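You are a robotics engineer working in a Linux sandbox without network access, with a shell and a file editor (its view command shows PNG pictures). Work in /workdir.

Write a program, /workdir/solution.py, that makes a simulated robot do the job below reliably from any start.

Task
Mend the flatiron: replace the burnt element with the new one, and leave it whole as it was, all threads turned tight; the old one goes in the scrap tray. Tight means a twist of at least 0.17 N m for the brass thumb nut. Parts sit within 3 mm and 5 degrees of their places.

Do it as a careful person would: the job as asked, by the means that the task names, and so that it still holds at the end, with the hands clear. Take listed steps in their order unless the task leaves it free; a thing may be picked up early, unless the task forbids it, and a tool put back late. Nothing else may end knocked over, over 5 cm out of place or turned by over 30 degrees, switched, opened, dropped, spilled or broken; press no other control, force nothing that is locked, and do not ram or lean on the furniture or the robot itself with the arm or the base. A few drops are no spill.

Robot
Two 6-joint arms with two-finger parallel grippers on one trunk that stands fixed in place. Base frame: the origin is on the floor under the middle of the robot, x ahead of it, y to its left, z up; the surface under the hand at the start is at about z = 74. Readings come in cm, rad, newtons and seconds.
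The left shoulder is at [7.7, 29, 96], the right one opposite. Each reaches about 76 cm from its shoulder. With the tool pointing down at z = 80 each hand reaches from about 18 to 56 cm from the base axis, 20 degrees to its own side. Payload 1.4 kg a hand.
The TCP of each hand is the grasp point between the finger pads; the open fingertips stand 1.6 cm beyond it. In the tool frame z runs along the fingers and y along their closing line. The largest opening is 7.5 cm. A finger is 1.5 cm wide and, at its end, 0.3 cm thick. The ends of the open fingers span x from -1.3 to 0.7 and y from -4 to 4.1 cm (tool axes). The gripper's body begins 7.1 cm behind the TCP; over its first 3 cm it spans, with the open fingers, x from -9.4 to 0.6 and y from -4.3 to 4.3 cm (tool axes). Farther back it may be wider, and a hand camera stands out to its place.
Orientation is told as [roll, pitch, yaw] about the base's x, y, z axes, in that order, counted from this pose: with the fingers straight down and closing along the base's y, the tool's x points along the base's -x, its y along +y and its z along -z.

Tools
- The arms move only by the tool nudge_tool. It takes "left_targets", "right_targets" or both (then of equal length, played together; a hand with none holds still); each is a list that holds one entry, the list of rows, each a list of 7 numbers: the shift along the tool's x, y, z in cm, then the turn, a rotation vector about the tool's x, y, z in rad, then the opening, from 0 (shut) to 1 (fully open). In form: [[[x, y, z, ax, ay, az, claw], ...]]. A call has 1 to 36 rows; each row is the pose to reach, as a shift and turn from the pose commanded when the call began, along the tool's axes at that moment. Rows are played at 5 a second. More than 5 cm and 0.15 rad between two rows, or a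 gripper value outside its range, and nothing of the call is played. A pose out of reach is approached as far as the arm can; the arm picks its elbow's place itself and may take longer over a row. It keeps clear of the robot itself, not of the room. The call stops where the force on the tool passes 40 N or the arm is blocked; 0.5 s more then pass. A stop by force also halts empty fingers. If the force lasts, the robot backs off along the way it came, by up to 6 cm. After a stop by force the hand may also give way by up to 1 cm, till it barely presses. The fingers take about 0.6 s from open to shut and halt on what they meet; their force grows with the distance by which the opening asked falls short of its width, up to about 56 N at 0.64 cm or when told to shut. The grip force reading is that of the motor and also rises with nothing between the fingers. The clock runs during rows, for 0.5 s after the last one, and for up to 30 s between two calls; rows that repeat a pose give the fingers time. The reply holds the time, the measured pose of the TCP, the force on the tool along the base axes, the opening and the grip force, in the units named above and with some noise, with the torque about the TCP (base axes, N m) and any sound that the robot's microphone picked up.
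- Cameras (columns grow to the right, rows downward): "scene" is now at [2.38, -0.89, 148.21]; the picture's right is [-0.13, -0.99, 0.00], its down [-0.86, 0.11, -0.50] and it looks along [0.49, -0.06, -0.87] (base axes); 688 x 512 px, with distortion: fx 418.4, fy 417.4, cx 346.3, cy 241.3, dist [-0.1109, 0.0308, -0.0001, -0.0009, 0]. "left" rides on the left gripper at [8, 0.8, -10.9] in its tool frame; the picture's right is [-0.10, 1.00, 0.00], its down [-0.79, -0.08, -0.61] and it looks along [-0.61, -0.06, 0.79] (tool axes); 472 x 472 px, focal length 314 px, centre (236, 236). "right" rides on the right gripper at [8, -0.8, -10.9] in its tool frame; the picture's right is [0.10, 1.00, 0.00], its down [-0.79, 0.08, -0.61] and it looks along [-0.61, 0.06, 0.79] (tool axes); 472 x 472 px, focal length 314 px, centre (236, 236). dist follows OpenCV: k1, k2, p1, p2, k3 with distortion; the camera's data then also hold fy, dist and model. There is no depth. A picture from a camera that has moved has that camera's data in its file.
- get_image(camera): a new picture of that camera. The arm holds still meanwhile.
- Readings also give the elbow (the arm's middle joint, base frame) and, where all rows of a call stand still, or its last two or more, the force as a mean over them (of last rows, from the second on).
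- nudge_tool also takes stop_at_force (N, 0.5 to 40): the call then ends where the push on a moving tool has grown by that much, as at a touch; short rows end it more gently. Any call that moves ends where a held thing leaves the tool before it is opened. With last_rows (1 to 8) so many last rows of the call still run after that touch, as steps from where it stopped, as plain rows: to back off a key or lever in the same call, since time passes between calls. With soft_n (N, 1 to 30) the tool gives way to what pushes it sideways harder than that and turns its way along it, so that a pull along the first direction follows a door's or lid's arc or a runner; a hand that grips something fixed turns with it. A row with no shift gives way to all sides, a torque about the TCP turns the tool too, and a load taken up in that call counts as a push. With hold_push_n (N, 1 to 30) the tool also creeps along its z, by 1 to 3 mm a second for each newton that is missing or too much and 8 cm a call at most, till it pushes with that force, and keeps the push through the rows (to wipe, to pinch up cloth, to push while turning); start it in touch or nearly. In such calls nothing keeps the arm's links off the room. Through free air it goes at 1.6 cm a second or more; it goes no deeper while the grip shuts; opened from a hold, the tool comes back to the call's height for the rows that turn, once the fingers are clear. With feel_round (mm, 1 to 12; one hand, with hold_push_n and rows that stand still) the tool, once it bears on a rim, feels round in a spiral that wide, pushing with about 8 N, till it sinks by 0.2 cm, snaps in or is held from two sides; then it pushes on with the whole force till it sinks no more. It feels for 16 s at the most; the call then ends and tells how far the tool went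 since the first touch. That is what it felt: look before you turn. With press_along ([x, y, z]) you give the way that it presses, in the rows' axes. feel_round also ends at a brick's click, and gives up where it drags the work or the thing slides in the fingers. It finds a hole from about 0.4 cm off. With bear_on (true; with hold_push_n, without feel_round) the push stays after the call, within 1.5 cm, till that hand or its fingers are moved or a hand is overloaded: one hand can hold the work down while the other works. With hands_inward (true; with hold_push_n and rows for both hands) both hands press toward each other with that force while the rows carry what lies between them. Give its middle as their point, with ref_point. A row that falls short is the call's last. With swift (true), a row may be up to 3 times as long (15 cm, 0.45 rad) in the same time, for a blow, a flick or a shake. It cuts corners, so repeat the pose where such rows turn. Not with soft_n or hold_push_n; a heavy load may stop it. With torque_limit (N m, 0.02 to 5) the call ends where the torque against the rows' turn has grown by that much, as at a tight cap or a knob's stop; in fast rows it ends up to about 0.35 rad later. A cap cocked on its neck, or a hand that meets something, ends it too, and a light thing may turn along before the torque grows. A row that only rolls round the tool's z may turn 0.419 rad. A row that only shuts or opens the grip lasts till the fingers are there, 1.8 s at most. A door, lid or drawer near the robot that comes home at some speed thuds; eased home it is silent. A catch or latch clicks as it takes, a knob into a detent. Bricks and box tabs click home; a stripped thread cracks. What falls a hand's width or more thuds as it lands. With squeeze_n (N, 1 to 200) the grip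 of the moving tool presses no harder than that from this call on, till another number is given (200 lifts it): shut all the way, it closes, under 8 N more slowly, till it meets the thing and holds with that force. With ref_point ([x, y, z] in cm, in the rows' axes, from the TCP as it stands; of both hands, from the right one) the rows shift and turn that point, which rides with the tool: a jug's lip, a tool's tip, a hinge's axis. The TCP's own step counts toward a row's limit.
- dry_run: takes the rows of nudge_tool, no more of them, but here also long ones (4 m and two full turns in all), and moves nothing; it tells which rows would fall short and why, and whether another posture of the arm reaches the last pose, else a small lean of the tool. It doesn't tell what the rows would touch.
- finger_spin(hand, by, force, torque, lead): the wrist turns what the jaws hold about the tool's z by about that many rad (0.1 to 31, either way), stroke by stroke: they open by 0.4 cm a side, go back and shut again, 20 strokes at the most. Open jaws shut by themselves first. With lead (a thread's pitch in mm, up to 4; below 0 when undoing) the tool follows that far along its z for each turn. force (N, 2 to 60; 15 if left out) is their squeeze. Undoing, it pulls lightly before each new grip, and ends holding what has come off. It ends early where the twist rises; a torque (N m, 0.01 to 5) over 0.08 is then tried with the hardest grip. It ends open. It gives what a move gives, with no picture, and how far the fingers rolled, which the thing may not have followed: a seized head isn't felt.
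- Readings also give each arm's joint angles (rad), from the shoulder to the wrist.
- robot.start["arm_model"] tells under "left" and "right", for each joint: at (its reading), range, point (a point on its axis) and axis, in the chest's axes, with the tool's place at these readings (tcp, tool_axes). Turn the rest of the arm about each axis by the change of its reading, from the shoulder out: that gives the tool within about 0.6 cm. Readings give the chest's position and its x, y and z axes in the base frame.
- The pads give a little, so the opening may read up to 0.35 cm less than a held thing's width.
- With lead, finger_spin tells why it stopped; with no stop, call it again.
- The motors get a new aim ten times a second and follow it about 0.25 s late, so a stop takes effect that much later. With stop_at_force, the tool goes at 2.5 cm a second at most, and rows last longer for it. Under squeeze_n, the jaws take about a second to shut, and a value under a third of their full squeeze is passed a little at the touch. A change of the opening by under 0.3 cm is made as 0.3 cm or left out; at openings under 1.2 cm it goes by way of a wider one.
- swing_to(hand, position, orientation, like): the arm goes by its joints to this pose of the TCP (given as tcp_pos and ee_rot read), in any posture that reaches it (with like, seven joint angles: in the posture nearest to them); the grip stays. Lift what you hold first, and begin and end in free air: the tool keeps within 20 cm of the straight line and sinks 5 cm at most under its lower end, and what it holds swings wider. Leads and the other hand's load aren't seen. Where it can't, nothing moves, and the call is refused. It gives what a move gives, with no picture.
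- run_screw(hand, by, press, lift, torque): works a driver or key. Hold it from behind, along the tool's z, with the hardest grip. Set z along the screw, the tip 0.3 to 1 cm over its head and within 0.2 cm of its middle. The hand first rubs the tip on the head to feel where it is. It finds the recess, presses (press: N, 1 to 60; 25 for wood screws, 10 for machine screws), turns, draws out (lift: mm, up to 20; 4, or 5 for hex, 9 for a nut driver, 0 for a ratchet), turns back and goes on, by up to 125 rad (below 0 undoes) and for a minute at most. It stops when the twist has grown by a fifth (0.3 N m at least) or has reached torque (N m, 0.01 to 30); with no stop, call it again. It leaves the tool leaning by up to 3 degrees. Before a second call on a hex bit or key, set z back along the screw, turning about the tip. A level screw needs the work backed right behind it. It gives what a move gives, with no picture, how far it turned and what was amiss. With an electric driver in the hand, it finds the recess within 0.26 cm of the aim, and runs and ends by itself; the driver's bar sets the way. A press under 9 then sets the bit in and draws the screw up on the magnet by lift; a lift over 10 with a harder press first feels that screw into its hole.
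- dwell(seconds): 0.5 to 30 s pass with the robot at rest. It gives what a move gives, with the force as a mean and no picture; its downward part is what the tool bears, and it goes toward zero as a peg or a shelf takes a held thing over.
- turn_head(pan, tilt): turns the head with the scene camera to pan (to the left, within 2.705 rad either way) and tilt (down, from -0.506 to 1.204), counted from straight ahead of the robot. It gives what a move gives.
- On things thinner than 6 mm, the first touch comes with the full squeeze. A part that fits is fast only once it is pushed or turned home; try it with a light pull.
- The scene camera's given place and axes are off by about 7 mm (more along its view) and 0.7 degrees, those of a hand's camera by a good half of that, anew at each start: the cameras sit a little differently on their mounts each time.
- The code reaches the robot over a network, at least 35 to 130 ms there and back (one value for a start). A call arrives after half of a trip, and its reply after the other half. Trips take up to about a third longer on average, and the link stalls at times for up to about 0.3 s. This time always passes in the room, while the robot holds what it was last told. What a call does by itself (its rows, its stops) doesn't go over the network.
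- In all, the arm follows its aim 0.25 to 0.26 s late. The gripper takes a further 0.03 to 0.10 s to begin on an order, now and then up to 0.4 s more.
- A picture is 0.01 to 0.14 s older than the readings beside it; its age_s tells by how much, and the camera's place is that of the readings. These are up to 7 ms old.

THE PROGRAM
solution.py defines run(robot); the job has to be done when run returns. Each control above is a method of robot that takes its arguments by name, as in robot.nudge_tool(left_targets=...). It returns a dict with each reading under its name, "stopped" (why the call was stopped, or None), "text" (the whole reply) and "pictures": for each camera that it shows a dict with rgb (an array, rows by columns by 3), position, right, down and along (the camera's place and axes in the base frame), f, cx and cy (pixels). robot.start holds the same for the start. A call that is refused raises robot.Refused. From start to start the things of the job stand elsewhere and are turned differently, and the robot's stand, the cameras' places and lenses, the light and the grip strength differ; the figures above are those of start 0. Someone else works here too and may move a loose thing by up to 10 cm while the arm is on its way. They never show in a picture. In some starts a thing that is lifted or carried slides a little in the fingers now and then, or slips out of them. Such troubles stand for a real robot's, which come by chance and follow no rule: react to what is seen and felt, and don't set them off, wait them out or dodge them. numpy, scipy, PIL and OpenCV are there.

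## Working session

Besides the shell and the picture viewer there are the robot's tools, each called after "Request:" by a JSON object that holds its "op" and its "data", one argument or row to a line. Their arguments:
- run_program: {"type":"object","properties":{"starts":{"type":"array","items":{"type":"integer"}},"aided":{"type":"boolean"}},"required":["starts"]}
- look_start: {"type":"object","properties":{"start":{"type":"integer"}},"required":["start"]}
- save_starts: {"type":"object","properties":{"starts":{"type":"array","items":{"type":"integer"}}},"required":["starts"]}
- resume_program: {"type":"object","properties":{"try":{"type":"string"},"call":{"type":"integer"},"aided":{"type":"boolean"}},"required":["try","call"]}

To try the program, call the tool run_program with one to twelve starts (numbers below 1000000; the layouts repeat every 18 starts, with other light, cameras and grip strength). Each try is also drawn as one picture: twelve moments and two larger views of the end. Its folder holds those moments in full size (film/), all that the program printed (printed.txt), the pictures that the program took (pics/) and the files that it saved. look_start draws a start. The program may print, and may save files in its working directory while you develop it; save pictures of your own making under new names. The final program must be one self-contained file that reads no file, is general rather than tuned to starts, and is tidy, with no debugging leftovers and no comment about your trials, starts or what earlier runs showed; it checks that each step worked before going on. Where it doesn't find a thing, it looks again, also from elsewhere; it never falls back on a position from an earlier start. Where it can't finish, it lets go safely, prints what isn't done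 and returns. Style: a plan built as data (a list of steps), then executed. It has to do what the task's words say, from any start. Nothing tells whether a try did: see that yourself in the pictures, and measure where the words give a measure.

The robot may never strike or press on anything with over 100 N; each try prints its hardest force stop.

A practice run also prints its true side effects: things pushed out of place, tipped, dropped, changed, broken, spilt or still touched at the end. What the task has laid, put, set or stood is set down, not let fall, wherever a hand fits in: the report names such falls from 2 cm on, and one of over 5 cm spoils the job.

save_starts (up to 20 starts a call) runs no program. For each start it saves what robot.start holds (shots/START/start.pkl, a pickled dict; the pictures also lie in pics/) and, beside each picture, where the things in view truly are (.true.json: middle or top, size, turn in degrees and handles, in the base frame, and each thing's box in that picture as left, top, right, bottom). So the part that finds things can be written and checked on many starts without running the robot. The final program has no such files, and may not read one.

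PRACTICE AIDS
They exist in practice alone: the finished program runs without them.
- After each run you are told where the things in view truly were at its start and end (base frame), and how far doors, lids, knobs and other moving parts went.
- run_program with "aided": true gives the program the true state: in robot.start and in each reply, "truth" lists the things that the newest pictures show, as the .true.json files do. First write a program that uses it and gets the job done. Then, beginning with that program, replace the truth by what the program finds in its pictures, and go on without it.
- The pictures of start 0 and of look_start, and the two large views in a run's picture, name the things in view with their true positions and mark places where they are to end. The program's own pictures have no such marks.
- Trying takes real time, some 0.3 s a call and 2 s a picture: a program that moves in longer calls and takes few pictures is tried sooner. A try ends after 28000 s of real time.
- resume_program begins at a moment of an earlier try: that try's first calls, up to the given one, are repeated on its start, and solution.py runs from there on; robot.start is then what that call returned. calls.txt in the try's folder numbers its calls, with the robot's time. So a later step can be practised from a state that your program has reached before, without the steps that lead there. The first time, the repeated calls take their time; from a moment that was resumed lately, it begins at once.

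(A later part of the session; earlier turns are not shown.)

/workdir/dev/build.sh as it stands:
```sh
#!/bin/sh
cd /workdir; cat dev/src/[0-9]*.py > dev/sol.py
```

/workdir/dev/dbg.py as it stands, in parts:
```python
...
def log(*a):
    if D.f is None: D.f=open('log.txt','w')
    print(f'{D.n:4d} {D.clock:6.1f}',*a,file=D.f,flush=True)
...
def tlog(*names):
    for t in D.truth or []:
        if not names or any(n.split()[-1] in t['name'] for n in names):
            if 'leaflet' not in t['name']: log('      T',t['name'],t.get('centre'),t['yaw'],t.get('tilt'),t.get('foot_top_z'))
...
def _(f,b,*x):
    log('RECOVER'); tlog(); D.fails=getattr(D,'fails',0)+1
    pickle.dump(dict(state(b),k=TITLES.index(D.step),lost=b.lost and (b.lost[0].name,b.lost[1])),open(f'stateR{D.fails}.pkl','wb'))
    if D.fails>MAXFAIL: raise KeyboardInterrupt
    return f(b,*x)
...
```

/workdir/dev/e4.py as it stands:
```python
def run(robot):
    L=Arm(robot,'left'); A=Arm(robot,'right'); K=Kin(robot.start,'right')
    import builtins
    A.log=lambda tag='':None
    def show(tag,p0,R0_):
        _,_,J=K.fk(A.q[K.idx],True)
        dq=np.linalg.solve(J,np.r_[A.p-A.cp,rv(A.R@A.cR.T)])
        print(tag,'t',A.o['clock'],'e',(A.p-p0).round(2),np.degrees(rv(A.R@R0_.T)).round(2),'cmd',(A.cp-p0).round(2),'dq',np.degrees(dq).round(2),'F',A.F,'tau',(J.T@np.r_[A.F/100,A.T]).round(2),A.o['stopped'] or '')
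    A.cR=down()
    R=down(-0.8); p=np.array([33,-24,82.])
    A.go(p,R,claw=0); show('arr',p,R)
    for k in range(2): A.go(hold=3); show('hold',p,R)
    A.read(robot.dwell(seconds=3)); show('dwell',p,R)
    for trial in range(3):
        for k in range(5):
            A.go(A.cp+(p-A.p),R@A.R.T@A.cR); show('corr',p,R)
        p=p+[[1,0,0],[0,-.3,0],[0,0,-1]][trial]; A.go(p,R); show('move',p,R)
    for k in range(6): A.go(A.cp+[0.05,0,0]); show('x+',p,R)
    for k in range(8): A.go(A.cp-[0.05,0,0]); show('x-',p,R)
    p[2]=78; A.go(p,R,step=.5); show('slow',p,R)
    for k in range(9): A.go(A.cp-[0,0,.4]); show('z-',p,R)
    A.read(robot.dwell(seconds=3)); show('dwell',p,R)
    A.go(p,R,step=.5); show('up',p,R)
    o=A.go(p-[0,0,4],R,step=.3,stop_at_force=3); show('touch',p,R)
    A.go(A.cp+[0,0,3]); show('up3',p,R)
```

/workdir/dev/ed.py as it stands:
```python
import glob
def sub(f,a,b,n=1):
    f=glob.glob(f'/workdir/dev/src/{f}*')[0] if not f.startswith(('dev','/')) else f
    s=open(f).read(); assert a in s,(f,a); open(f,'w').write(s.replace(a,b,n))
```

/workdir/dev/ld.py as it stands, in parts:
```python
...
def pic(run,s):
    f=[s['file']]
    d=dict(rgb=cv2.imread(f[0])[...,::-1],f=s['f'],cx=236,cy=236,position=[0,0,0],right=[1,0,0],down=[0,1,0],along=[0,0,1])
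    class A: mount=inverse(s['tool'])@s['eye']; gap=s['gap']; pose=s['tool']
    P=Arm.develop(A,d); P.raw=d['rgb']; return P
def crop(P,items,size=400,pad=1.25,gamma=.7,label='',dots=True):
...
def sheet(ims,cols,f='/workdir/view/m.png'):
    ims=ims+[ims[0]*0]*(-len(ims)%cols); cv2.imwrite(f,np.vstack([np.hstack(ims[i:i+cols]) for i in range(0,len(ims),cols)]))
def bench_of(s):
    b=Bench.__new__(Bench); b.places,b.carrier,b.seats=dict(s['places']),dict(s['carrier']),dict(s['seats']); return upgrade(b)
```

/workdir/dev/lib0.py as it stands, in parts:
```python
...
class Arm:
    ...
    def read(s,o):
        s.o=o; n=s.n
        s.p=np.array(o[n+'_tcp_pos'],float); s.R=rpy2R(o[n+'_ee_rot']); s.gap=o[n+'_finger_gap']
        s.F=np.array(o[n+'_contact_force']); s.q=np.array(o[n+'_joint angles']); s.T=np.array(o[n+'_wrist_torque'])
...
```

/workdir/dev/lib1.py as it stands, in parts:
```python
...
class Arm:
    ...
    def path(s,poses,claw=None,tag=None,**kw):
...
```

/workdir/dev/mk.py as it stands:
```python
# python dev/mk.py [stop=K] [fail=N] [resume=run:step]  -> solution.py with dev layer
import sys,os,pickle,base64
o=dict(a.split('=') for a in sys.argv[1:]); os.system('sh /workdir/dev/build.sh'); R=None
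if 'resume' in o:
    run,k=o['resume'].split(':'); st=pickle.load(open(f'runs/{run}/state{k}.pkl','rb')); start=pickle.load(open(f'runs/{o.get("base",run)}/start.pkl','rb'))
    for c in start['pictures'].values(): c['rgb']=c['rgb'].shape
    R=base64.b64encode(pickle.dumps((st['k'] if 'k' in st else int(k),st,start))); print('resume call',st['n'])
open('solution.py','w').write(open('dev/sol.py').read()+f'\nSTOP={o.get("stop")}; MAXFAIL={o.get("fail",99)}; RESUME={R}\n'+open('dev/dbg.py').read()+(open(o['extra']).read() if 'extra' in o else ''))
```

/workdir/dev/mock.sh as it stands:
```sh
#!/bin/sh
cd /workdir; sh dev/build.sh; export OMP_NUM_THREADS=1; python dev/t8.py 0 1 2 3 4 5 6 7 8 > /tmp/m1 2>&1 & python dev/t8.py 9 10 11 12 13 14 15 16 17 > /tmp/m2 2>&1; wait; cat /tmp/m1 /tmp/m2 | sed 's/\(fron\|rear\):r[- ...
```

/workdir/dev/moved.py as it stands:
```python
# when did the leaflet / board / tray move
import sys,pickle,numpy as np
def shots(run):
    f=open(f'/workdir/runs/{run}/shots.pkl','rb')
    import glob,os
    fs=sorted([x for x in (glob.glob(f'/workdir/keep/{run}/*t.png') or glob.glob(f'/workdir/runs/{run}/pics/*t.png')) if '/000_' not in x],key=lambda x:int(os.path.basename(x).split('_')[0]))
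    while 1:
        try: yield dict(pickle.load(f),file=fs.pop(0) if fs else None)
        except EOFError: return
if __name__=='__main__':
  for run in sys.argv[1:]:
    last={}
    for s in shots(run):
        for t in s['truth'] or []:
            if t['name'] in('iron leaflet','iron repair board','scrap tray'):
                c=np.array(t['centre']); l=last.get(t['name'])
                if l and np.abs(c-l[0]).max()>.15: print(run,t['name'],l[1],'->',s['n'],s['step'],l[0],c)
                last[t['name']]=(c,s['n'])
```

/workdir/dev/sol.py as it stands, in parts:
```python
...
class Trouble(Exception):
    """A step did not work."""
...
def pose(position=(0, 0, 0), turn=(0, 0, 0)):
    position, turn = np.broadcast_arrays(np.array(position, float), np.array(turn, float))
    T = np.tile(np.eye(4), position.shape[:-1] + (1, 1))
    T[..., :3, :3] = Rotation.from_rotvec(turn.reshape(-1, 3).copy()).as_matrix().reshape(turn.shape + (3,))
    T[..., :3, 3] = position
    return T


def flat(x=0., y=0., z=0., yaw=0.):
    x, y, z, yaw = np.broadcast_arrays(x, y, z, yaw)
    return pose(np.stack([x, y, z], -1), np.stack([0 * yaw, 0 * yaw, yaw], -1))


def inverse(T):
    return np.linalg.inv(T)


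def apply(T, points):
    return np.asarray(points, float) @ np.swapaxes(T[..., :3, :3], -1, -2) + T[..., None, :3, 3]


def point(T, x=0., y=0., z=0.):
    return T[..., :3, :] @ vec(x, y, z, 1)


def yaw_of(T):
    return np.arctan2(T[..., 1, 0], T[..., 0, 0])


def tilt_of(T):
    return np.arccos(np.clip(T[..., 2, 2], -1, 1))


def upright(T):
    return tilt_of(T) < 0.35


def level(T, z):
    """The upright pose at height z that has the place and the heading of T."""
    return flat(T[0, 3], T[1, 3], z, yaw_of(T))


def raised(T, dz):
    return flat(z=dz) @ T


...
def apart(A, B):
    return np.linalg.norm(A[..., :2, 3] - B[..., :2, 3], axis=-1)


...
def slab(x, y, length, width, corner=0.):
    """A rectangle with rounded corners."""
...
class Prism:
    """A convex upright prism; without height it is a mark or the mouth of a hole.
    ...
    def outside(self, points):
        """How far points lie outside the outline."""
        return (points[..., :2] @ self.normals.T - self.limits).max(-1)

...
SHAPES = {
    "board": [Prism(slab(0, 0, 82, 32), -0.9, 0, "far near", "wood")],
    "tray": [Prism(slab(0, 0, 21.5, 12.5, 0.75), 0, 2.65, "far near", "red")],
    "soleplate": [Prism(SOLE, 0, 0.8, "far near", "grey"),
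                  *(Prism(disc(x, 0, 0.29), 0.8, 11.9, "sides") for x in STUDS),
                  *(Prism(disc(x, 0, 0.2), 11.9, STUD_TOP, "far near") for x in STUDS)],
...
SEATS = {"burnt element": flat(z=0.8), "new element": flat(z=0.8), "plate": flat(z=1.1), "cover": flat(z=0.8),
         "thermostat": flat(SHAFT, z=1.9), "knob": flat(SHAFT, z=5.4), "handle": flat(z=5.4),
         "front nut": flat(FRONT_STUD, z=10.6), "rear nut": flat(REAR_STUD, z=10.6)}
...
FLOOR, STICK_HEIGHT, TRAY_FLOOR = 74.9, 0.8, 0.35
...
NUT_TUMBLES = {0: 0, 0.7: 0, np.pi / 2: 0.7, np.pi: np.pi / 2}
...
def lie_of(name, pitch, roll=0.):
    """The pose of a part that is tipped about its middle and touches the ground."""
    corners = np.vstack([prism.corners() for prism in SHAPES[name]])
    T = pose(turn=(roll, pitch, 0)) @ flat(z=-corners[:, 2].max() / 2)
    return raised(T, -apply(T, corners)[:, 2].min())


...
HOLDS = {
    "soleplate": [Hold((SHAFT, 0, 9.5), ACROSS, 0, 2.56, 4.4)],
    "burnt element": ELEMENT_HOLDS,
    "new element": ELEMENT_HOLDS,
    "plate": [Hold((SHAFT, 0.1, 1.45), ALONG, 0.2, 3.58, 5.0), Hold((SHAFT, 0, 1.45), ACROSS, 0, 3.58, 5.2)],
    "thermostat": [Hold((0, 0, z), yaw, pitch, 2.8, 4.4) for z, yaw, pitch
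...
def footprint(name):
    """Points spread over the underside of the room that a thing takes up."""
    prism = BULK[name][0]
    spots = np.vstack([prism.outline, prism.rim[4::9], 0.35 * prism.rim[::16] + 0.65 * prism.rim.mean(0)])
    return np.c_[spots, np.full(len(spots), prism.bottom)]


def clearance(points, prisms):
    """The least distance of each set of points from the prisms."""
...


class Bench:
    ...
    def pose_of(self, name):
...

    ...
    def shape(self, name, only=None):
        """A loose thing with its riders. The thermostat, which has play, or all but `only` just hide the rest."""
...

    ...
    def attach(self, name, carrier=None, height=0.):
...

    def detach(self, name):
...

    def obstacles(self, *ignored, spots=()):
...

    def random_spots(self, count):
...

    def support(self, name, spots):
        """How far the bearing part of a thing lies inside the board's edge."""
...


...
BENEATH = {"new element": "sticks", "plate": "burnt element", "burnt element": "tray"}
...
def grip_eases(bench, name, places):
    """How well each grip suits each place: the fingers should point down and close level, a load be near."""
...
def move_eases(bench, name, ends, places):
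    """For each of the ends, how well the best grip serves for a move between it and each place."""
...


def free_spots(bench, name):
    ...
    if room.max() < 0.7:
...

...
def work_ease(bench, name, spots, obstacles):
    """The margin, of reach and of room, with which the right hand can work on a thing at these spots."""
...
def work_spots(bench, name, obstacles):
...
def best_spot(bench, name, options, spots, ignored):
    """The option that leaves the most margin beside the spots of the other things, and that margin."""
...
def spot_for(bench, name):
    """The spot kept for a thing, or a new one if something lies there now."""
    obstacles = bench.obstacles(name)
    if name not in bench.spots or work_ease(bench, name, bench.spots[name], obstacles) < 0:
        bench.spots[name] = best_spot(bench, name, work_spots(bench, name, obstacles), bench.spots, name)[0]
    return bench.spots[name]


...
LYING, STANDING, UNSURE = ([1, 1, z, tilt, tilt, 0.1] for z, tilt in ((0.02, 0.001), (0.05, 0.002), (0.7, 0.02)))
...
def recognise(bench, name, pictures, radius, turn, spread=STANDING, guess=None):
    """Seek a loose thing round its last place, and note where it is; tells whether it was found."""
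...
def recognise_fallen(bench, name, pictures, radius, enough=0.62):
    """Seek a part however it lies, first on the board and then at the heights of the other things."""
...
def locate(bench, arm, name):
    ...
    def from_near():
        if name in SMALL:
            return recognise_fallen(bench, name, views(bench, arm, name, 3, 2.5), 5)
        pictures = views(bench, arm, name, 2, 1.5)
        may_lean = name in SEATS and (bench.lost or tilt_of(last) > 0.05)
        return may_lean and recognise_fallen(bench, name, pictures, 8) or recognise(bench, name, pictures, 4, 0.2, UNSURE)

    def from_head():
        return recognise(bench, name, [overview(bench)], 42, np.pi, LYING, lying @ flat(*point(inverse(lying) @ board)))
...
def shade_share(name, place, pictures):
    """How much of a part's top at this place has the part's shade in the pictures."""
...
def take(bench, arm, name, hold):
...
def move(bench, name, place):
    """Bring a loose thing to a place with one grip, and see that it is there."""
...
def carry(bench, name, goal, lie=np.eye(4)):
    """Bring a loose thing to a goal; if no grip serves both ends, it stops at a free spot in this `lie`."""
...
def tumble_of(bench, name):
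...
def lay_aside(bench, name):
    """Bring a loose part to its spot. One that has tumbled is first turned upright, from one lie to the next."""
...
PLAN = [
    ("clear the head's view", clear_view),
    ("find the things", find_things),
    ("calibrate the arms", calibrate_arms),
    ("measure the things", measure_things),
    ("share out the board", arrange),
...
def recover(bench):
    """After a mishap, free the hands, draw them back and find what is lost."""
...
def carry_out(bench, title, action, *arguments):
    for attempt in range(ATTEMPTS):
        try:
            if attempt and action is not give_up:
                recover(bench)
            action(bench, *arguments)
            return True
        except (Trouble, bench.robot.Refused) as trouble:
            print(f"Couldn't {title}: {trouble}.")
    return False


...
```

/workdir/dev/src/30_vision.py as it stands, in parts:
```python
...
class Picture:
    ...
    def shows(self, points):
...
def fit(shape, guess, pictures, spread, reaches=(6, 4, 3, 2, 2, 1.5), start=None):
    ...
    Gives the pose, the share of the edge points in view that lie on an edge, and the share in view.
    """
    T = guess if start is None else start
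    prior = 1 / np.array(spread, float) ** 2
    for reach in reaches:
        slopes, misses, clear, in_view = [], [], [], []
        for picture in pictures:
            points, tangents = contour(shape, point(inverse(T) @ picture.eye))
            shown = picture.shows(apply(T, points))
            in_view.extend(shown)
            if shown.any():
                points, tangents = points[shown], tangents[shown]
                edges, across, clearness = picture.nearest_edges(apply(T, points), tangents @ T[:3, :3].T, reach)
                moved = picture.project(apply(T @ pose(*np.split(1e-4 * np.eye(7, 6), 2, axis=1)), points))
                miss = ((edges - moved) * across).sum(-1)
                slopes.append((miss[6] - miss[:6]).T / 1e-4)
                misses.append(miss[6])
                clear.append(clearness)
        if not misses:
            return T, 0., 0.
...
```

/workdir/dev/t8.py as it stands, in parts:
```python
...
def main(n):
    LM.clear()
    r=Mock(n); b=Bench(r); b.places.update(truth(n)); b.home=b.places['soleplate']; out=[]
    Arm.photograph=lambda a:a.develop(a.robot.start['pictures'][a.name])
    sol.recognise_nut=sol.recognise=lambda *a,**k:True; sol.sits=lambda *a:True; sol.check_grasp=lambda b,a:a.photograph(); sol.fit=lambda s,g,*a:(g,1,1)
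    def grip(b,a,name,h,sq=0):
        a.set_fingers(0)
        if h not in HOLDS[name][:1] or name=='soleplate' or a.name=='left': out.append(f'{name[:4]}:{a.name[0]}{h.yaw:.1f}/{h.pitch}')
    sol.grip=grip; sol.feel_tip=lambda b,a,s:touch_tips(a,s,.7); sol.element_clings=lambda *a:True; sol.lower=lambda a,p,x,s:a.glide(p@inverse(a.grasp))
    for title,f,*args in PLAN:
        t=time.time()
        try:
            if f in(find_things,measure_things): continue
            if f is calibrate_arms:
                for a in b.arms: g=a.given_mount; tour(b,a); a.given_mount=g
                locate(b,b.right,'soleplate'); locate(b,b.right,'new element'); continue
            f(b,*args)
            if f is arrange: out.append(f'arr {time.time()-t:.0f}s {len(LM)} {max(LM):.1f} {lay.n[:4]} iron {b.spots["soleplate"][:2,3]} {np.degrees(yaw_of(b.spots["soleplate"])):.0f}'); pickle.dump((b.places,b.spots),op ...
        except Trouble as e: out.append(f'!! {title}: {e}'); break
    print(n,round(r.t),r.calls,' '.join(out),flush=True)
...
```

```bash
cd /workdir; python - <<'E'
import sys; sys.path.insert(0,'/workdir/dev')
from ed import sub
sub('60','''        may_lean = name in SEATS and (bench.lost or tilt_of(last) > 0.05)
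        return may_lean and recognise_fallen(bench, name, pictures, 8) or recognise(bench, name, pictures, 4, 0.2, UNSURE)
''','''        may_lean = name in SEATS and (bench.lost or tilt_of(last) > 0.05)
        return (may_lean and recognise_fallen(bench, name, pictures, 8)
                or recognise(bench, name, pictures, 4, 0.2, UNSURE))
''')
sub('80','except (Trouble, bench.robot.Refused) as trouble:','except Exception as trouble:')
sub('dev/t8.py','sol.recognise_nut=','sol.recognise_fallen=')
open('dev/dbg.py','a').write('''import builtins
def print(*a,**k):
    if sys.exc_info()[0] not in (None,Trouble,KeyboardInterrupt): log('CRASHED',traceback.format_exc()); builtins.print('CRASHED',traceback.format_exc()[-300:])
    builtins.print(*a,**k)
''')
E
sh dev/build.sh; cd dev; python - <<'E'
from ld import *
run='031_start151'; S=list(shots(run)); P=pic(run,S[0])
try: print(P.shows(np.zeros((0,3))))
except Exception as e: print('ERR',str(e)[:100])
b=bench_of(S[0]); print(shade_share('thermostat',pose([44.8,-14.6,77.3],[0,0,0]),[pic(run,s) for s in S[:4]]))
E
cd ..; time sh dev/mock.sh
```

```text
ERR OpenCV(4.12.0) /io/opencv/modules/imgproc/src/imgwarp.cpp:1703: error: (-215:Assertion failed) !_map
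0.0
0 909 632 arr 16s 7 2.3 [291, 752, 921, 164] iron [ 26.6 -23.3] -82 sole:r3.1/-0.12 burn:l0.0/-0.01999999999999999 sole:r3.1/-0.12
1 929 652 arr 6s 1 2.5 [300, 863, 905, 122] iron [ 30.2 -29.5] -118 sole:r3.1/0.0 burn:r0.0/0.33999999999999997 burn:l1.6/0.0 sole:r3.1/0.0
2 897 636 arr 6s 1 2.3 [292, 757, 926, 161] iron [ 26.2 -21. ] -99 sole:r3.1/-0.12 burn:l0.0/-0.01999999999999999 sole:r3.1/-0.12
3 936 651 arr 6s 1 2.1 [264, 865, 1051, 147] iron [ 33.8 -19.1] -109 sole:r3.1/-0.12 burn:r3.1/-0.01999999999999999 burn:l0.0/-0.01999999999999999 sole:r3.1/-0.12
4 910 632 arr 5s 1 2.5 [300, 821, 1046, 206] iron [ 28.3 -35.4] -108 sole:r0.0/0.12 burn:l1.6/-0.12 sole:r0.0/0.12
5 940 653 arr 32s 16 1.7 [181, 891, 1090, 111] iron [ 36.8 -23.7] -116 sole:r3.1/0.0 burn:r3.1/-0.5 burn:l1.6/-0.36 sole:r3.1/0.0
6 936 652 arr 9s 3 2.1 [300, 922, 971, 144] iron [ 33.  -25.4] -98 sole:r0.0/0.0 burn:r0.0/-0.01999999999999999 burn:l0.0/-0.01999999999999999 sole:r3.1/0.0
7 919 649 arr 33s 16 1.6 [153, 907, 1078, 158] iron [ 37.3 -26.7] -119 sole:r3.1/-0.24 new :r3.1/0.33999999999999997 burn:l1.6/-0.36 sole:r3.1/-0.24
8 943 653 arr 31s 16 1.9 [38, 771, 1001, 230] iron [ 28.4 -12.8] -110 sole:l0.0/-0.36 burn:r1.6/0.0 burn:l0.0/-0.01999999999999999 sole:l0.0/-0.36
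9 897 631 arr 8s 2 2.3 [292, 773, 862, 155] iron [ 26.7 -22.5] -88 sole:r3.1/0.0 burn:r0.0/-0.26 sole:r3.1/0.0
10 910 631 arr 8s 2 2.2 [300, 684, 786, 154] iron [ 26.9 -38.5] -141 sole:r3.1/0.0 burn:l0.0/0.1 sole:r3.1/-0.12
11 921 652 arr 5s 1 2.5 [300, 766, 823, 111] iron [ 27.2 -29. ] -119 sole:r3.1/0.0 burn:r1.6/0.12 burn:l0.0/-0.01999999999999999 sole:r3.1/0.0
12 903 632 arr 8s 2 2.1 [286, 833, 1047, 135] iron [ 29.  -20.2] -99 sole:r3.1/-0.12 burn:l0.0/-0.01999999999999999 sole:r3.1/-0.12
13 919 651 arr 6s 1 2.5 [286, 820, 934, 130] iron [ 26.8 -25.5] -111 sole:r3.1/0.0 burn:r0.0/-0.01999999999999999 burn:l1.6/0.0 sole:r3.1/0.0
14 936 656 arr 29s 16 1.4 [158, 564, 772, 91] iron [ 26. -23.] -118 sole:r3.1/-0.24 burn:r3.1/-0.5 burn:r0.0/-0.74 sole:r3.1/-0.24
15 905 633 arr 14s 6 2.5 [268, 839, 1052, 204] iron [ 31.  -31.1] -127 sole:r3.1/-0.36 burn:l1.6/-0.72 sole:r3.1/-0.36
16 907 630 arr 6s 1 2.5 [288, 870, 908, 153] iron [ 30.8 -31.8] -115 sole:r3.1/0.0 burn:r-1.6/-0.48 sole:r3.1/0.0
17 957 674 arr 33s 16 0.9 [63, 855, 1131, 112] iron [ 39.6 -23.6] -116 sole:r3.1/-0.12 new :r1.6/-0.48 burn:l1.6/-0.48 sole:r3.1/-0.12
real	3m42.333s
user	6m43.939s
sys	0m4.343s
```

```bash
cd /workdir; python - <<'E'
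import sys; sys.path.insert(0,'/workdir/dev')
from ed import sub
sub('30','''            shown = picture.shows(apply(T, points))
            in_view.extend(shown)
            if shown.any():
''','''            shown = picture.shows(apply(T, points)) if len(points) else []
            in_view.extend(shown)
            if np.any(shown):
''')
E
sh dev/build.sh; ls runs/022_start89 | grep -E "^o0(5[4-9]|6)" | tr '\n' ' '; cat > dev/ov.py <<'E'
# pictures restored from the overlay files of a run
from ld import *
def restored(run,f,S=None):
    S=S or list(shots(run)); n=int(f[1:5]); im=cv2.imread(f'/workdir/runs/{run}/{f}'); k=im.shape[1]//708; out=[]
    ss=[s for s in S if s['n']<=n][-k:]
    for i,s in enumerate(ss):
        a=im[:,708*i:708*i+708][::-1,::-1].copy(); g=a.astype(int); m=((g[...,1]-g[...,2]>12)&(g[...,1]-g[...,0]>25)).astype(np.uint8)
        a=cv2.inpaint(a,cv2.dilate(m,np.ones((3,3),np.uint8)),2,cv2.INPAINT_TELEA); a=cv2.resize(a,(472,472),interpolation=cv2.INTER_AREA)
        cv2.imwrite('/tmp/_p.png',(255*(a/255)**(1/.7)).astype(np.uint8)); out.append(pic(run,dict(s,file='/tmp/_p.png')))
    return ss,out
E
cat > dev/t52.py <<'E'
from ov import *
import os,time
run='022_start89'; S=list(shots(run)); ims=[]
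fs=[f for f in sorted(os.listdir('/workdir/runs/'+run)) if f.endswith('see_cover.jpg') and int(f[1:5])>541 and cv2.imread(f'/workdir/runs/{run}/{f}').shape[1]==1416]
print(fs)
V=[]; v0=sol.vote
def v(*a): o=v0(*a); V.append(o); return o
sol.vote=v
for f in fs[:2]:
    ss,Ps=restored(run,f,S); b=bench_of(ss[-1]); V.clear(); t=time.time(); g=b.places['cover']; ok=recognise_fallen(b,'cover',Ps,8); q,T=max(V,key=lambda x:x[0])
    print(f,point(g),np.degrees(yaw_of(g)),ok,round(q,2),len(V),point(T,z=2.3),np.degrees(Rotation.from_matrix(T[:3,:3]).as_euler('xyz')),round(time.time()-t))
    ims+=[crop(P,[(SHAPES['cover'],T)],380,1.4) for P in Ps]
sheet(ims,4)
E
cd dev; python t52.py
```

```text
o0540_see_soleplate.jpg o0551_see_soleplate.jpg o0557_see_cover.jpg o0559_see_cover.jpg o0565_see_cover.jpg o0574_see_cover.jpg o0583_see_soleplate.jpg o0589_see_cover.jpg o0591_see_cover.jpg o0597_see_cover.jpg o0606_see_cover.jpg o0615_see_soleplate.jpg o0621_see_cover.jpg o0623_see_cover.jpg o0629_see_cover.jpg o0638_see_cover.jpg o0647_see_soleplate.jpg o0653_see_cover.jpg o0655_see_cover.jpg o0661_see_cover.jpg o0670_see_cover.jpg o0679_see_soleplate.jpg o0685_see_cover.jpg o0687_see_cover.jpg o0693_see_cover.jpg ['o0557_see_cover.jpg', 'o0565_see_cover.jpg', 'o0589_see_cover.jpg', 'o0597_see_cover.jpg', 'o0621_see_cover.jpg', 'o0629_see_cover.jpg', 'o0653_see_cover.jpg', 'o0661_see_cover.jpg', 'o0685_see_cover.jpg', 'o0693_see_cover.jpg', 'o0708_see_cover.jpg', 'o0723_see_cover.jpg', 'o0731_see_cover.jpg', 'o0746_see_cover.jpg', 'o0761_see_cover.jpg', 'o0769_see_cover.jpg', 'o0784_see_cover.jpg']
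o0557_see_cover.jpg [ 39.26 -28.01  74.9 ] -119.49354490339846 False 0.48 72 [ 38.24 -33.14  80.4 ] [ -60.78   -5.56 -121.96] 132
o0565_see_cover.jpg [ 36.71 -25.13  74.9 ] -120.4286782092707 False 0.37 72 [ 37.49 -30.31  79.71] [  37.3     3.83 -111.13] 141
```

View /workdir/view/m.png

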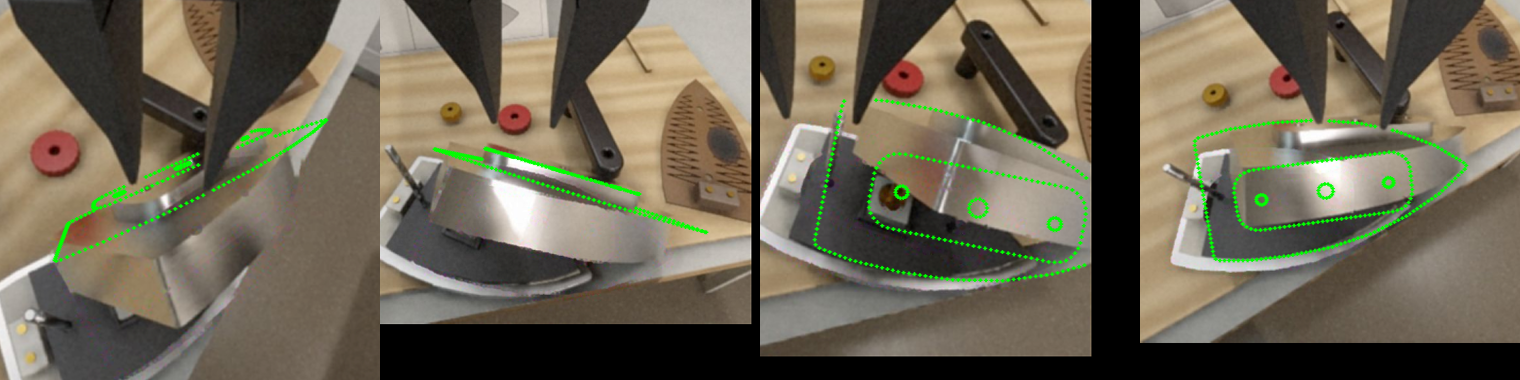

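```bash
cd /workdir; python - <<'E'
import sys; sys.path.insert(0,'/workdir/dev')
from ed import sub
sub('25','(0, -0.3, 0.3, -0.65, 0.65, -1, 1)','(0, -0.3, 0.3, -0.6, 0.6)')
E
cat > dev/x_zoo.py <<'E'

# practice: set parts down gently in awkward poses, forget how they lie, and let the recovery deal with them
def zoo_rng(b,k): return np.random.default_rng(int(abs(b.robot.start['left_tcp_pos'][0]*100))*7+k)
def forget(b,n,r): b.places[n]=level(b.places[n],FLOOR)@flat(*r.normal(0,1.5,2),0,r.normal(0,.15)); b.lost=b.right,n
def pick(b,n,C,r,least=.2):
    if not len(C): raise Trouble('no zoo spot')
    e=move_eases(b,n,[b.places[n]],C)[0]; return C[r.choice(np.flatnonzero(e>=min(least,e.max()-.1)))]
def z_nut(b,r):
    n='front nut'; k=r.choice(5,p=[.25,.3,.15,.2,.1]); log('ZOO nut',k)
    try:
        if k<2:
            xy=r.uniform([-10,-5,0,-3.2],[10,5,0,3.2],(3000,4)); c=SHAPES['cover']; xy=xy[(c[0].outside(xy[:,:3])<-1.15)&(c[1].outside(xy[:,:3])>1.5)][:200]
            move(b,n,pick(b,n,raised(b.places['soleplate']@flat(*xy.T),4.2)@lie_of(n,.7*k),r,-.2))
        else:
            L=[lie_of(n,t) for t in NUT_TUMBLES]
            for now in range(k-1):
                spots=free_spots(b,n); ease=np.min([grip_eases(b,n,spots@l) for l in L[now:now+2]],axis=0).max(0)
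                carry(b,n,spots[np.argmax(ease-.02*apart(spots,b.spots[n]))]@L[now+1],L[now])
    except Trouble: b.lost=None; recover(b)
    forget(b,n,r)
def lean_on(b,r,n,target,top):
    log('ZOO lean',n,target); spots=b.random_spots(40000); spots=spots[apart(spots,b.places[target])<20]
    rim=SHAPES[n][0].rim[::3]; pts=apply(inverse(b.places[target])@spots,np.c_[rim,0*rim[:,0]]); pen=-SHAPES[target][0].outside(pts).min(-1)
    free=Prism(slab(-1.2,0,13.6 if target=='cover' else 11,4.6 if target=='cover' else 2.5),0,1).outside(pts).min(-1)
    spots=spots[(pen>1.5)&(pen<4)&(free>.4)]; spots=spots[(b.support(n,spots)>1)&(clearance(apply(spots,footprint(n)),b.obstacles(n,target))>.5)][:150]
    try: move(b,n,pick(b,n,raised(spots,top),r))
    except Trouble: b.lost=None; recover(b)
    forget(b,n,r)
def z_cover(b,r):
    if r.random()<.6: lean_on(b,r,'cover','soleplate',2.2)
def z_plate(b,r):
    k=r.integers(4)
    if k<3: lean_on(b,r,'plate',*(('cover',3.4) if k==0 else ('soleplate',1.6)))
def z_thermo(b,r):
    n='thermostat'; k=r.choice(3,p=[.15,.4,.45]); log('ZOO thermo',k)
    if n not in b.carrier: return
    pocket=b.pose_of(n); take(b,b.right,n,HOLDS[n][0]); b.right.origin=None; set_down(b,b.right,spot_for(b,n))
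    try:
        if k:
            spots=b.random_spots(30000); spots=spots[apart(spots,pocket)<12]; spots=spots[(b.support(n,spots)>1)&(clearance(apply(spots,footprint(n)),b.obstacles(n))>.8)][:300]
            move(b,n,pick(b,n,spots@lie_of(n,(1.3,1.7)[k-1]),r,-.5))
    except Trouble: b.lost=None; recover(b)
    if apart(b.places[n],pocket)<14: b.attach(n); b.lost=b.right,'plate'
    else: forget(b,n,r)
def zoo(b,f,k,name):
    if k not in D.done:
        D.done.add(k); f(b,zoo_rng(b,k)); log('ZOO set',name); tlog(); recover(b)
    if name in b.places and (not upright(b.places[name]) or name!='plate'): lay_aside(b,name)
D.done=set()
def zoo_end(b): raise KeyboardInterrupt
PLAN[19:19]=[("zoo end",zoo_end)]
PLAN[15:15]=[("zoo thermostat",zoo,z_thermo,3,'thermostat'),("zoo plate",zoo,z_plate,4,'plate')]
PLAN[11:11]=[("zoo cover",zoo,z_cover,2,'cover')]
PLAN[7:7]=[("zoo nut",zoo,z_nut,1,'front nut')]
TITLES=[s[0] for s in PLAN]+["let go safely"]
E
cat > dev/t53.py <<'E'
# the zoo in the kinematic mock
import sys; sys.path.insert(0,'dev')
import t8,sol
class D: pass
sol.D=D; sol.log=lambda *a:print('  ',*a); sol.tlog=lambda *a:0
exec(open('dev/x_zoo.py').read().replace('raise KeyboardInterrupt','pass'),vars(sol))
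real={}
def rec(b):
    if b.lost and b.lost[1]=='plate' and 'thermostat' in real and 'thermostat' in b.carrier: b.detach('thermostat'); b.places['thermostat']=real.pop('thermostat')
    b.lost=None
sol.recover=rec; sol.forget=lambda b,n,r:0
sd=sol.set_down
def set_down(b,a,place):
    n=a.held; sd(b,a,place); T=b.places[n]; t=sol.tilt_of(T)
    if n=='thermostat':
        g=T@sol.inverse(sol.lie_of(n,t)); b.places[n]=real[n]=sol.level(g,sol.FLOOR)@sol.lie_of(n,0 if t<.6 else 1.57 if t<1.6 else 1.95)
sol.set_down=set_down
pc=sol.pull_clear
def pull(b,n):
    T=b.places[n]; t=sol.tumble_of(b,n); pc(b,n)
    if b.places[n] is not T: print('   pulled',n); b.places[n]=b.places[n]@sol.lie_of(n,t)
sol.pull_clear=pull
for n in sys.argv[1:]: D.done=set(); real.clear(); t8.main(int(n))
E
sh dev/build.sh; export OMP_NUM_THREADS=1; (python dev/t53.py 0 3 5 8 > /tmp/m1 2>&1 & python dev/t53.py 11 14 16 17 > /tmp/m2 2>&1; wait); cat /tmp/m1 /tmp/m2 | grep -v "ZOO set" | sed -E 's/(fron|rear):r[-0-9.]*\/0 //g; s/(\.[0-9]{2})[0-9]+/\1/g; s/arr.*iron//' | cut -c1-330
```

```text
   ZOO nut 3
   ZOO thermo 0
   ZOO lean plate cover
0 754 542  [ 26.6 -23.3] -82 sole:r3.1/-0.12 fron:r0.0/-0.36 fron:r0.0/-0.96 fron:r0.0/-0.96 fron:r3.1/0.24 ther:r1.6/-0.03 plat:l3.1/0.12 !! put on the plate: there is no room for the plate
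   ZOO nut 3
   ZOO lean cover soleplate
   ZOO thermo 2
   ZOO lean plate soleplate
3 770 559  [ 33.8 -19.1] -109 sole:r3.1/-0.12 fron:r0.0/-0.36 fron:r0.0/-0.96 fron:r0.0/-0.96 fron:r3.1/0.36 fron:r1.6/-0.12 ther:r3.1/-0.24 plat:r3.1/0.12 !! put on the plate: there is no room for the plate
   ZOO nut 1
   ZOO lean cover soleplate
   ZOO thermo 2
   ZOO lean plate soleplate
5 1211 854  [ 36.8 -23.7] -116 sole:r3.1/0.0 fron:r3.1/-0.12 fron:r0.0/-0.6 cove:r3.1/-0.24 cove:r3.1/-0.24 ther:l3.1/0.0 plat:r-1.6/0.08 burn:r3.1/-0.5 burn:l1.6/-0.36 sole:r3.1/0.0
   ZOO nut 2
   ZOO lean cover soleplate
   ZOO thermo 1
8 1159 831  [ 28.4 -12.8] -110 sole:l0.0/-0.36 fron:r0.0/-0.36 fron:r0.0/-0.24 cove:r3.1/-0.12 cove:r3.1/-0.12 ther:r1.6/0.44 burn:r1.6/0.0 burn:l0.0/-0.01 sole:l0.0/-0.36
   ZOO nut 1
   ZOO thermo 1
   ZOO lean plate cover
11 1269 913  [ 27.2 -29. ] -119 sole:r3.1/0.0 fron:r0.0/0.0 fron:r0.0/-0.72 fron:r3.1/0.36 cove:l0.0/0.0 ther:r3.1/0.48 ther:r0.0/-0.96 ther:r3.1/-0.36 plat:r1.6/0.44 burn:r1.6/0.12 burn:l0.0/-0.01 sole:r3.1/-0.12
   ZOO nut 0
   ZOO thermo 2
   ZOO lean plate cover
14 1091 788  [ 26. -23.] -118 sole:r3.1/-0.24 fron:r-1.6/0.0 fron:r-1.6/0.0 ther:r3.1/0.0 burn:r3.1/-0.5 burn:r0.0/-0.74 sole:r3.1/-0.24
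   ZOO nut 2
   ZOO thermo 1
   ZOO lean plate soleplate
16 1186 856  [ 30.8 -31.8] -115 sole:r3.1/0.0 fron:r0.0/-0.36 fron:r0.0/-0.36 ther:l3.1/0.72 ther:l3.1/1.08 ther:l3.1/0.0 plat:r1.6/0.08 burn:r-1.6/-0.48 sole:r3.1/0.0
   ZOO nut 4
   ZOO lean cover soleplate
   ZOO thermo 2
   ZOO lean plate cover
17 946 692  [ 39.6 -23.6] -116 sole:r3.1/-0.12 fron:r3.1/0.36 fron:r3.1/0.72 fron:r0.0/-0.96 fron:r0.0/-0.96 fron:r0.0/3.86 fron:r0.0/3.86 fron:r0.0/-0.96 fron:r0.0/-0.24 cove:r0.0/-0.6 new :r1.6/-0.48 ther:r1.6/0.32 plat:r1.6/-0.27 !! put on the plate: there is no room for the plate
```

```bash
cd /workdir; python - <<'E'
import sys; sys.path.insert(0,'/workdir/dev')
from ed import sub
sub('50','''    obstacles = bench.obstacles(name)
    if name not in bench.spots or work_ease(bench, name, bench.spots[name], obstacles) < 0:
        bench.spots[name] = best_spot(bench, name, work_spots(bench, name, obstacles), bench.spots, name)[0]
''','''    if name not in bench.spots or work_ease(bench, name, bench.spots[name], bench.obstacles(name, BENEATH.get(name))) < 0:
        options = work_spots(bench, name, bench.obstacles(name))
        bench.spots[name] = best_spot(bench, name, options, bench.spots, name)[0]
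''')
sub('50','''    if name not in bench.spots or work_ease(bench, name, bench.spots[name], bench.obstacles(name, BENEATH.get(name))) < 0:
''','''    obstacles = bench.obstacles(name, BENEATH.get(name))
    if name not in bench.spots or work_ease(bench, name, bench.spots[name], obstacles) < 0:
''')
sub('dev/x_zoo.py','''            spots=b.random_spots(30000); spots=spots[apart(spots,pocket)<12]; spots=spots[(b.support(n,spots)>1)&(clearance(apply(spots,footprint(n)),b.obstacles(n))>.8)][:300]
            move(b,n,pick(b,n,spots@lie_of(n,(1.3,1.7)[k-1]),r,-.5))
    except''','''            spots=free_spots(b,n); l=lie_of(n,(1.3,1.7)[k-1]); ease=np.minimum(grip_eases(b,n,spots),grip_eases(b,n,spots@l)).max(0)
            try: carry(b,n,spots[np.argmax(ease-.02*apart(spots,pocket))]@l)
            except Trouble: b.lost=None; recover(b)
        spots=b.random_spots(30000); spots=spots[apart(spots,pocket)<13]; spots=spots[(b.support(n,spots)>1)&(clearance(apply(spots,footprint(n)),b.obstacles(n))>.3)][:300]
        move(b,n,pick(b,n,spots@lie_of(n,tumble_of(b,n)),r,-.2))
    except''')
E
sh dev/build.sh; export OMP_NUM_THREADS=1; (python dev/t53.py 0 3 5 8 > /tmp/m1 2>&1 & python dev/t53.py 11 14 16 17 > /tmp/m2 2>&1; wait); cat /tmp/m1 /tmp/m2 | grep -v "ZOO [snl]" | sed -E 's/(fron|rear|sole|burn):[rl][-0-9./]* //g; s/(\.[0-9]{2})[0-9]+/\1/g; s/arr.*iron//' | cut -c1-330
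```

```text
   ZOO thermo 0
0 1260 905  [ 26.6 -23.3] -82 ther:r1.6/0.08 ther:r1.6/0.08 plat:l0.0/0.0 plat:l0.0/0.12 sole:r3.1/-0.12
   ZOO thermo 2
3 1450 1036  [ 33.8 -19.1] -109 ther:r3.1/-0.48 ther:l3.1/0.84 ther:r3.1/1.44 ther:r3.1/1.44 ther:l3.1/1.2 ther:r3.1/-0.36 plat:r1.6/0.08 sole:r3.1/-0.12
   ZOO thermo 2
5 1381 983  [ 36.8 -23.7] -116 cove:r3.1/-0.24 cove:r3.1/-0.24 ther:l3.1/0.0 ther:l3.1/0.84 ther:l0.0/-2.04 ther:l0.0/-2.16 ther:l3.1/1.2 ther:l3.1/0.0 plat:r-1.6/0.08 sole:r3.1/0.0
   ZOO thermo 1
8 1385 983  [ 28.4 -12.8] -110 cove:r3.1/-0.12 cove:r3.1/-0.12 ther:r1.6/0.32 ther:l3.1/0.6 ther:r3.1/0.84 ther:r0.0/-1.92 ther:l0.0/-1.2 ther:l3.1/0.0 sole:l0.0/-0.36
   ZOO thermo 1
11 1371 993  [ 27.2 -29. ] -119 cove:l0.0/0.0 ther:r3.1/-0.24 ther:r0.0/-0.72 ther:r0.0/-1.56 ther:r0.0/-1.56 ther:r0.0/-0.96 ther:r3.1/-0.12 plat:r1.6/-0.03 sole:r3.1/0.0
   ZOO thermo 2
14 1147 831  [ 26. -23.] -118 ther:l1.6/-0.27 ther:l0.0/-0.36 ther:l1.6/-0.27 sole:r3.1/-0.24
   ZOO thermo 1
16 1274 917  [ 30.8 -31.8] -115 ther:l3.1/0.6 ther:r3.1/1.2 ther:r3.1/1.31 ther:l3.1/0.96 ther:l3.1/0.0 plat:r-1.6/0.2 sole:r3.1/0.0
   ZOO thermo 2
17 1665 1207  [ 39.6 -23.6] -116 cove:r0.0/-0.6 new :r1.6/-0.48 ther:r1.6/0.32 ther:l3.1/0.84 ther:r3.1/1.56 ther:r3.1/1.44 ther:l0.0/-1.2 ther:l3.1/0.0 ther:r1.6/0.32 plat:r1.6/-0.27 plat:r1.6/-0.27 sole:r3.1/-0.24
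```

```bash
cd /workdir; python dev/lint.py; python dev/mk.py extra=dev/x_zoo.py fail=25; cp -r dev/src dev/src_033
```

```text
unused local contour eye
unused local hides eye
unused attr left
undefined set() lines 1927
```

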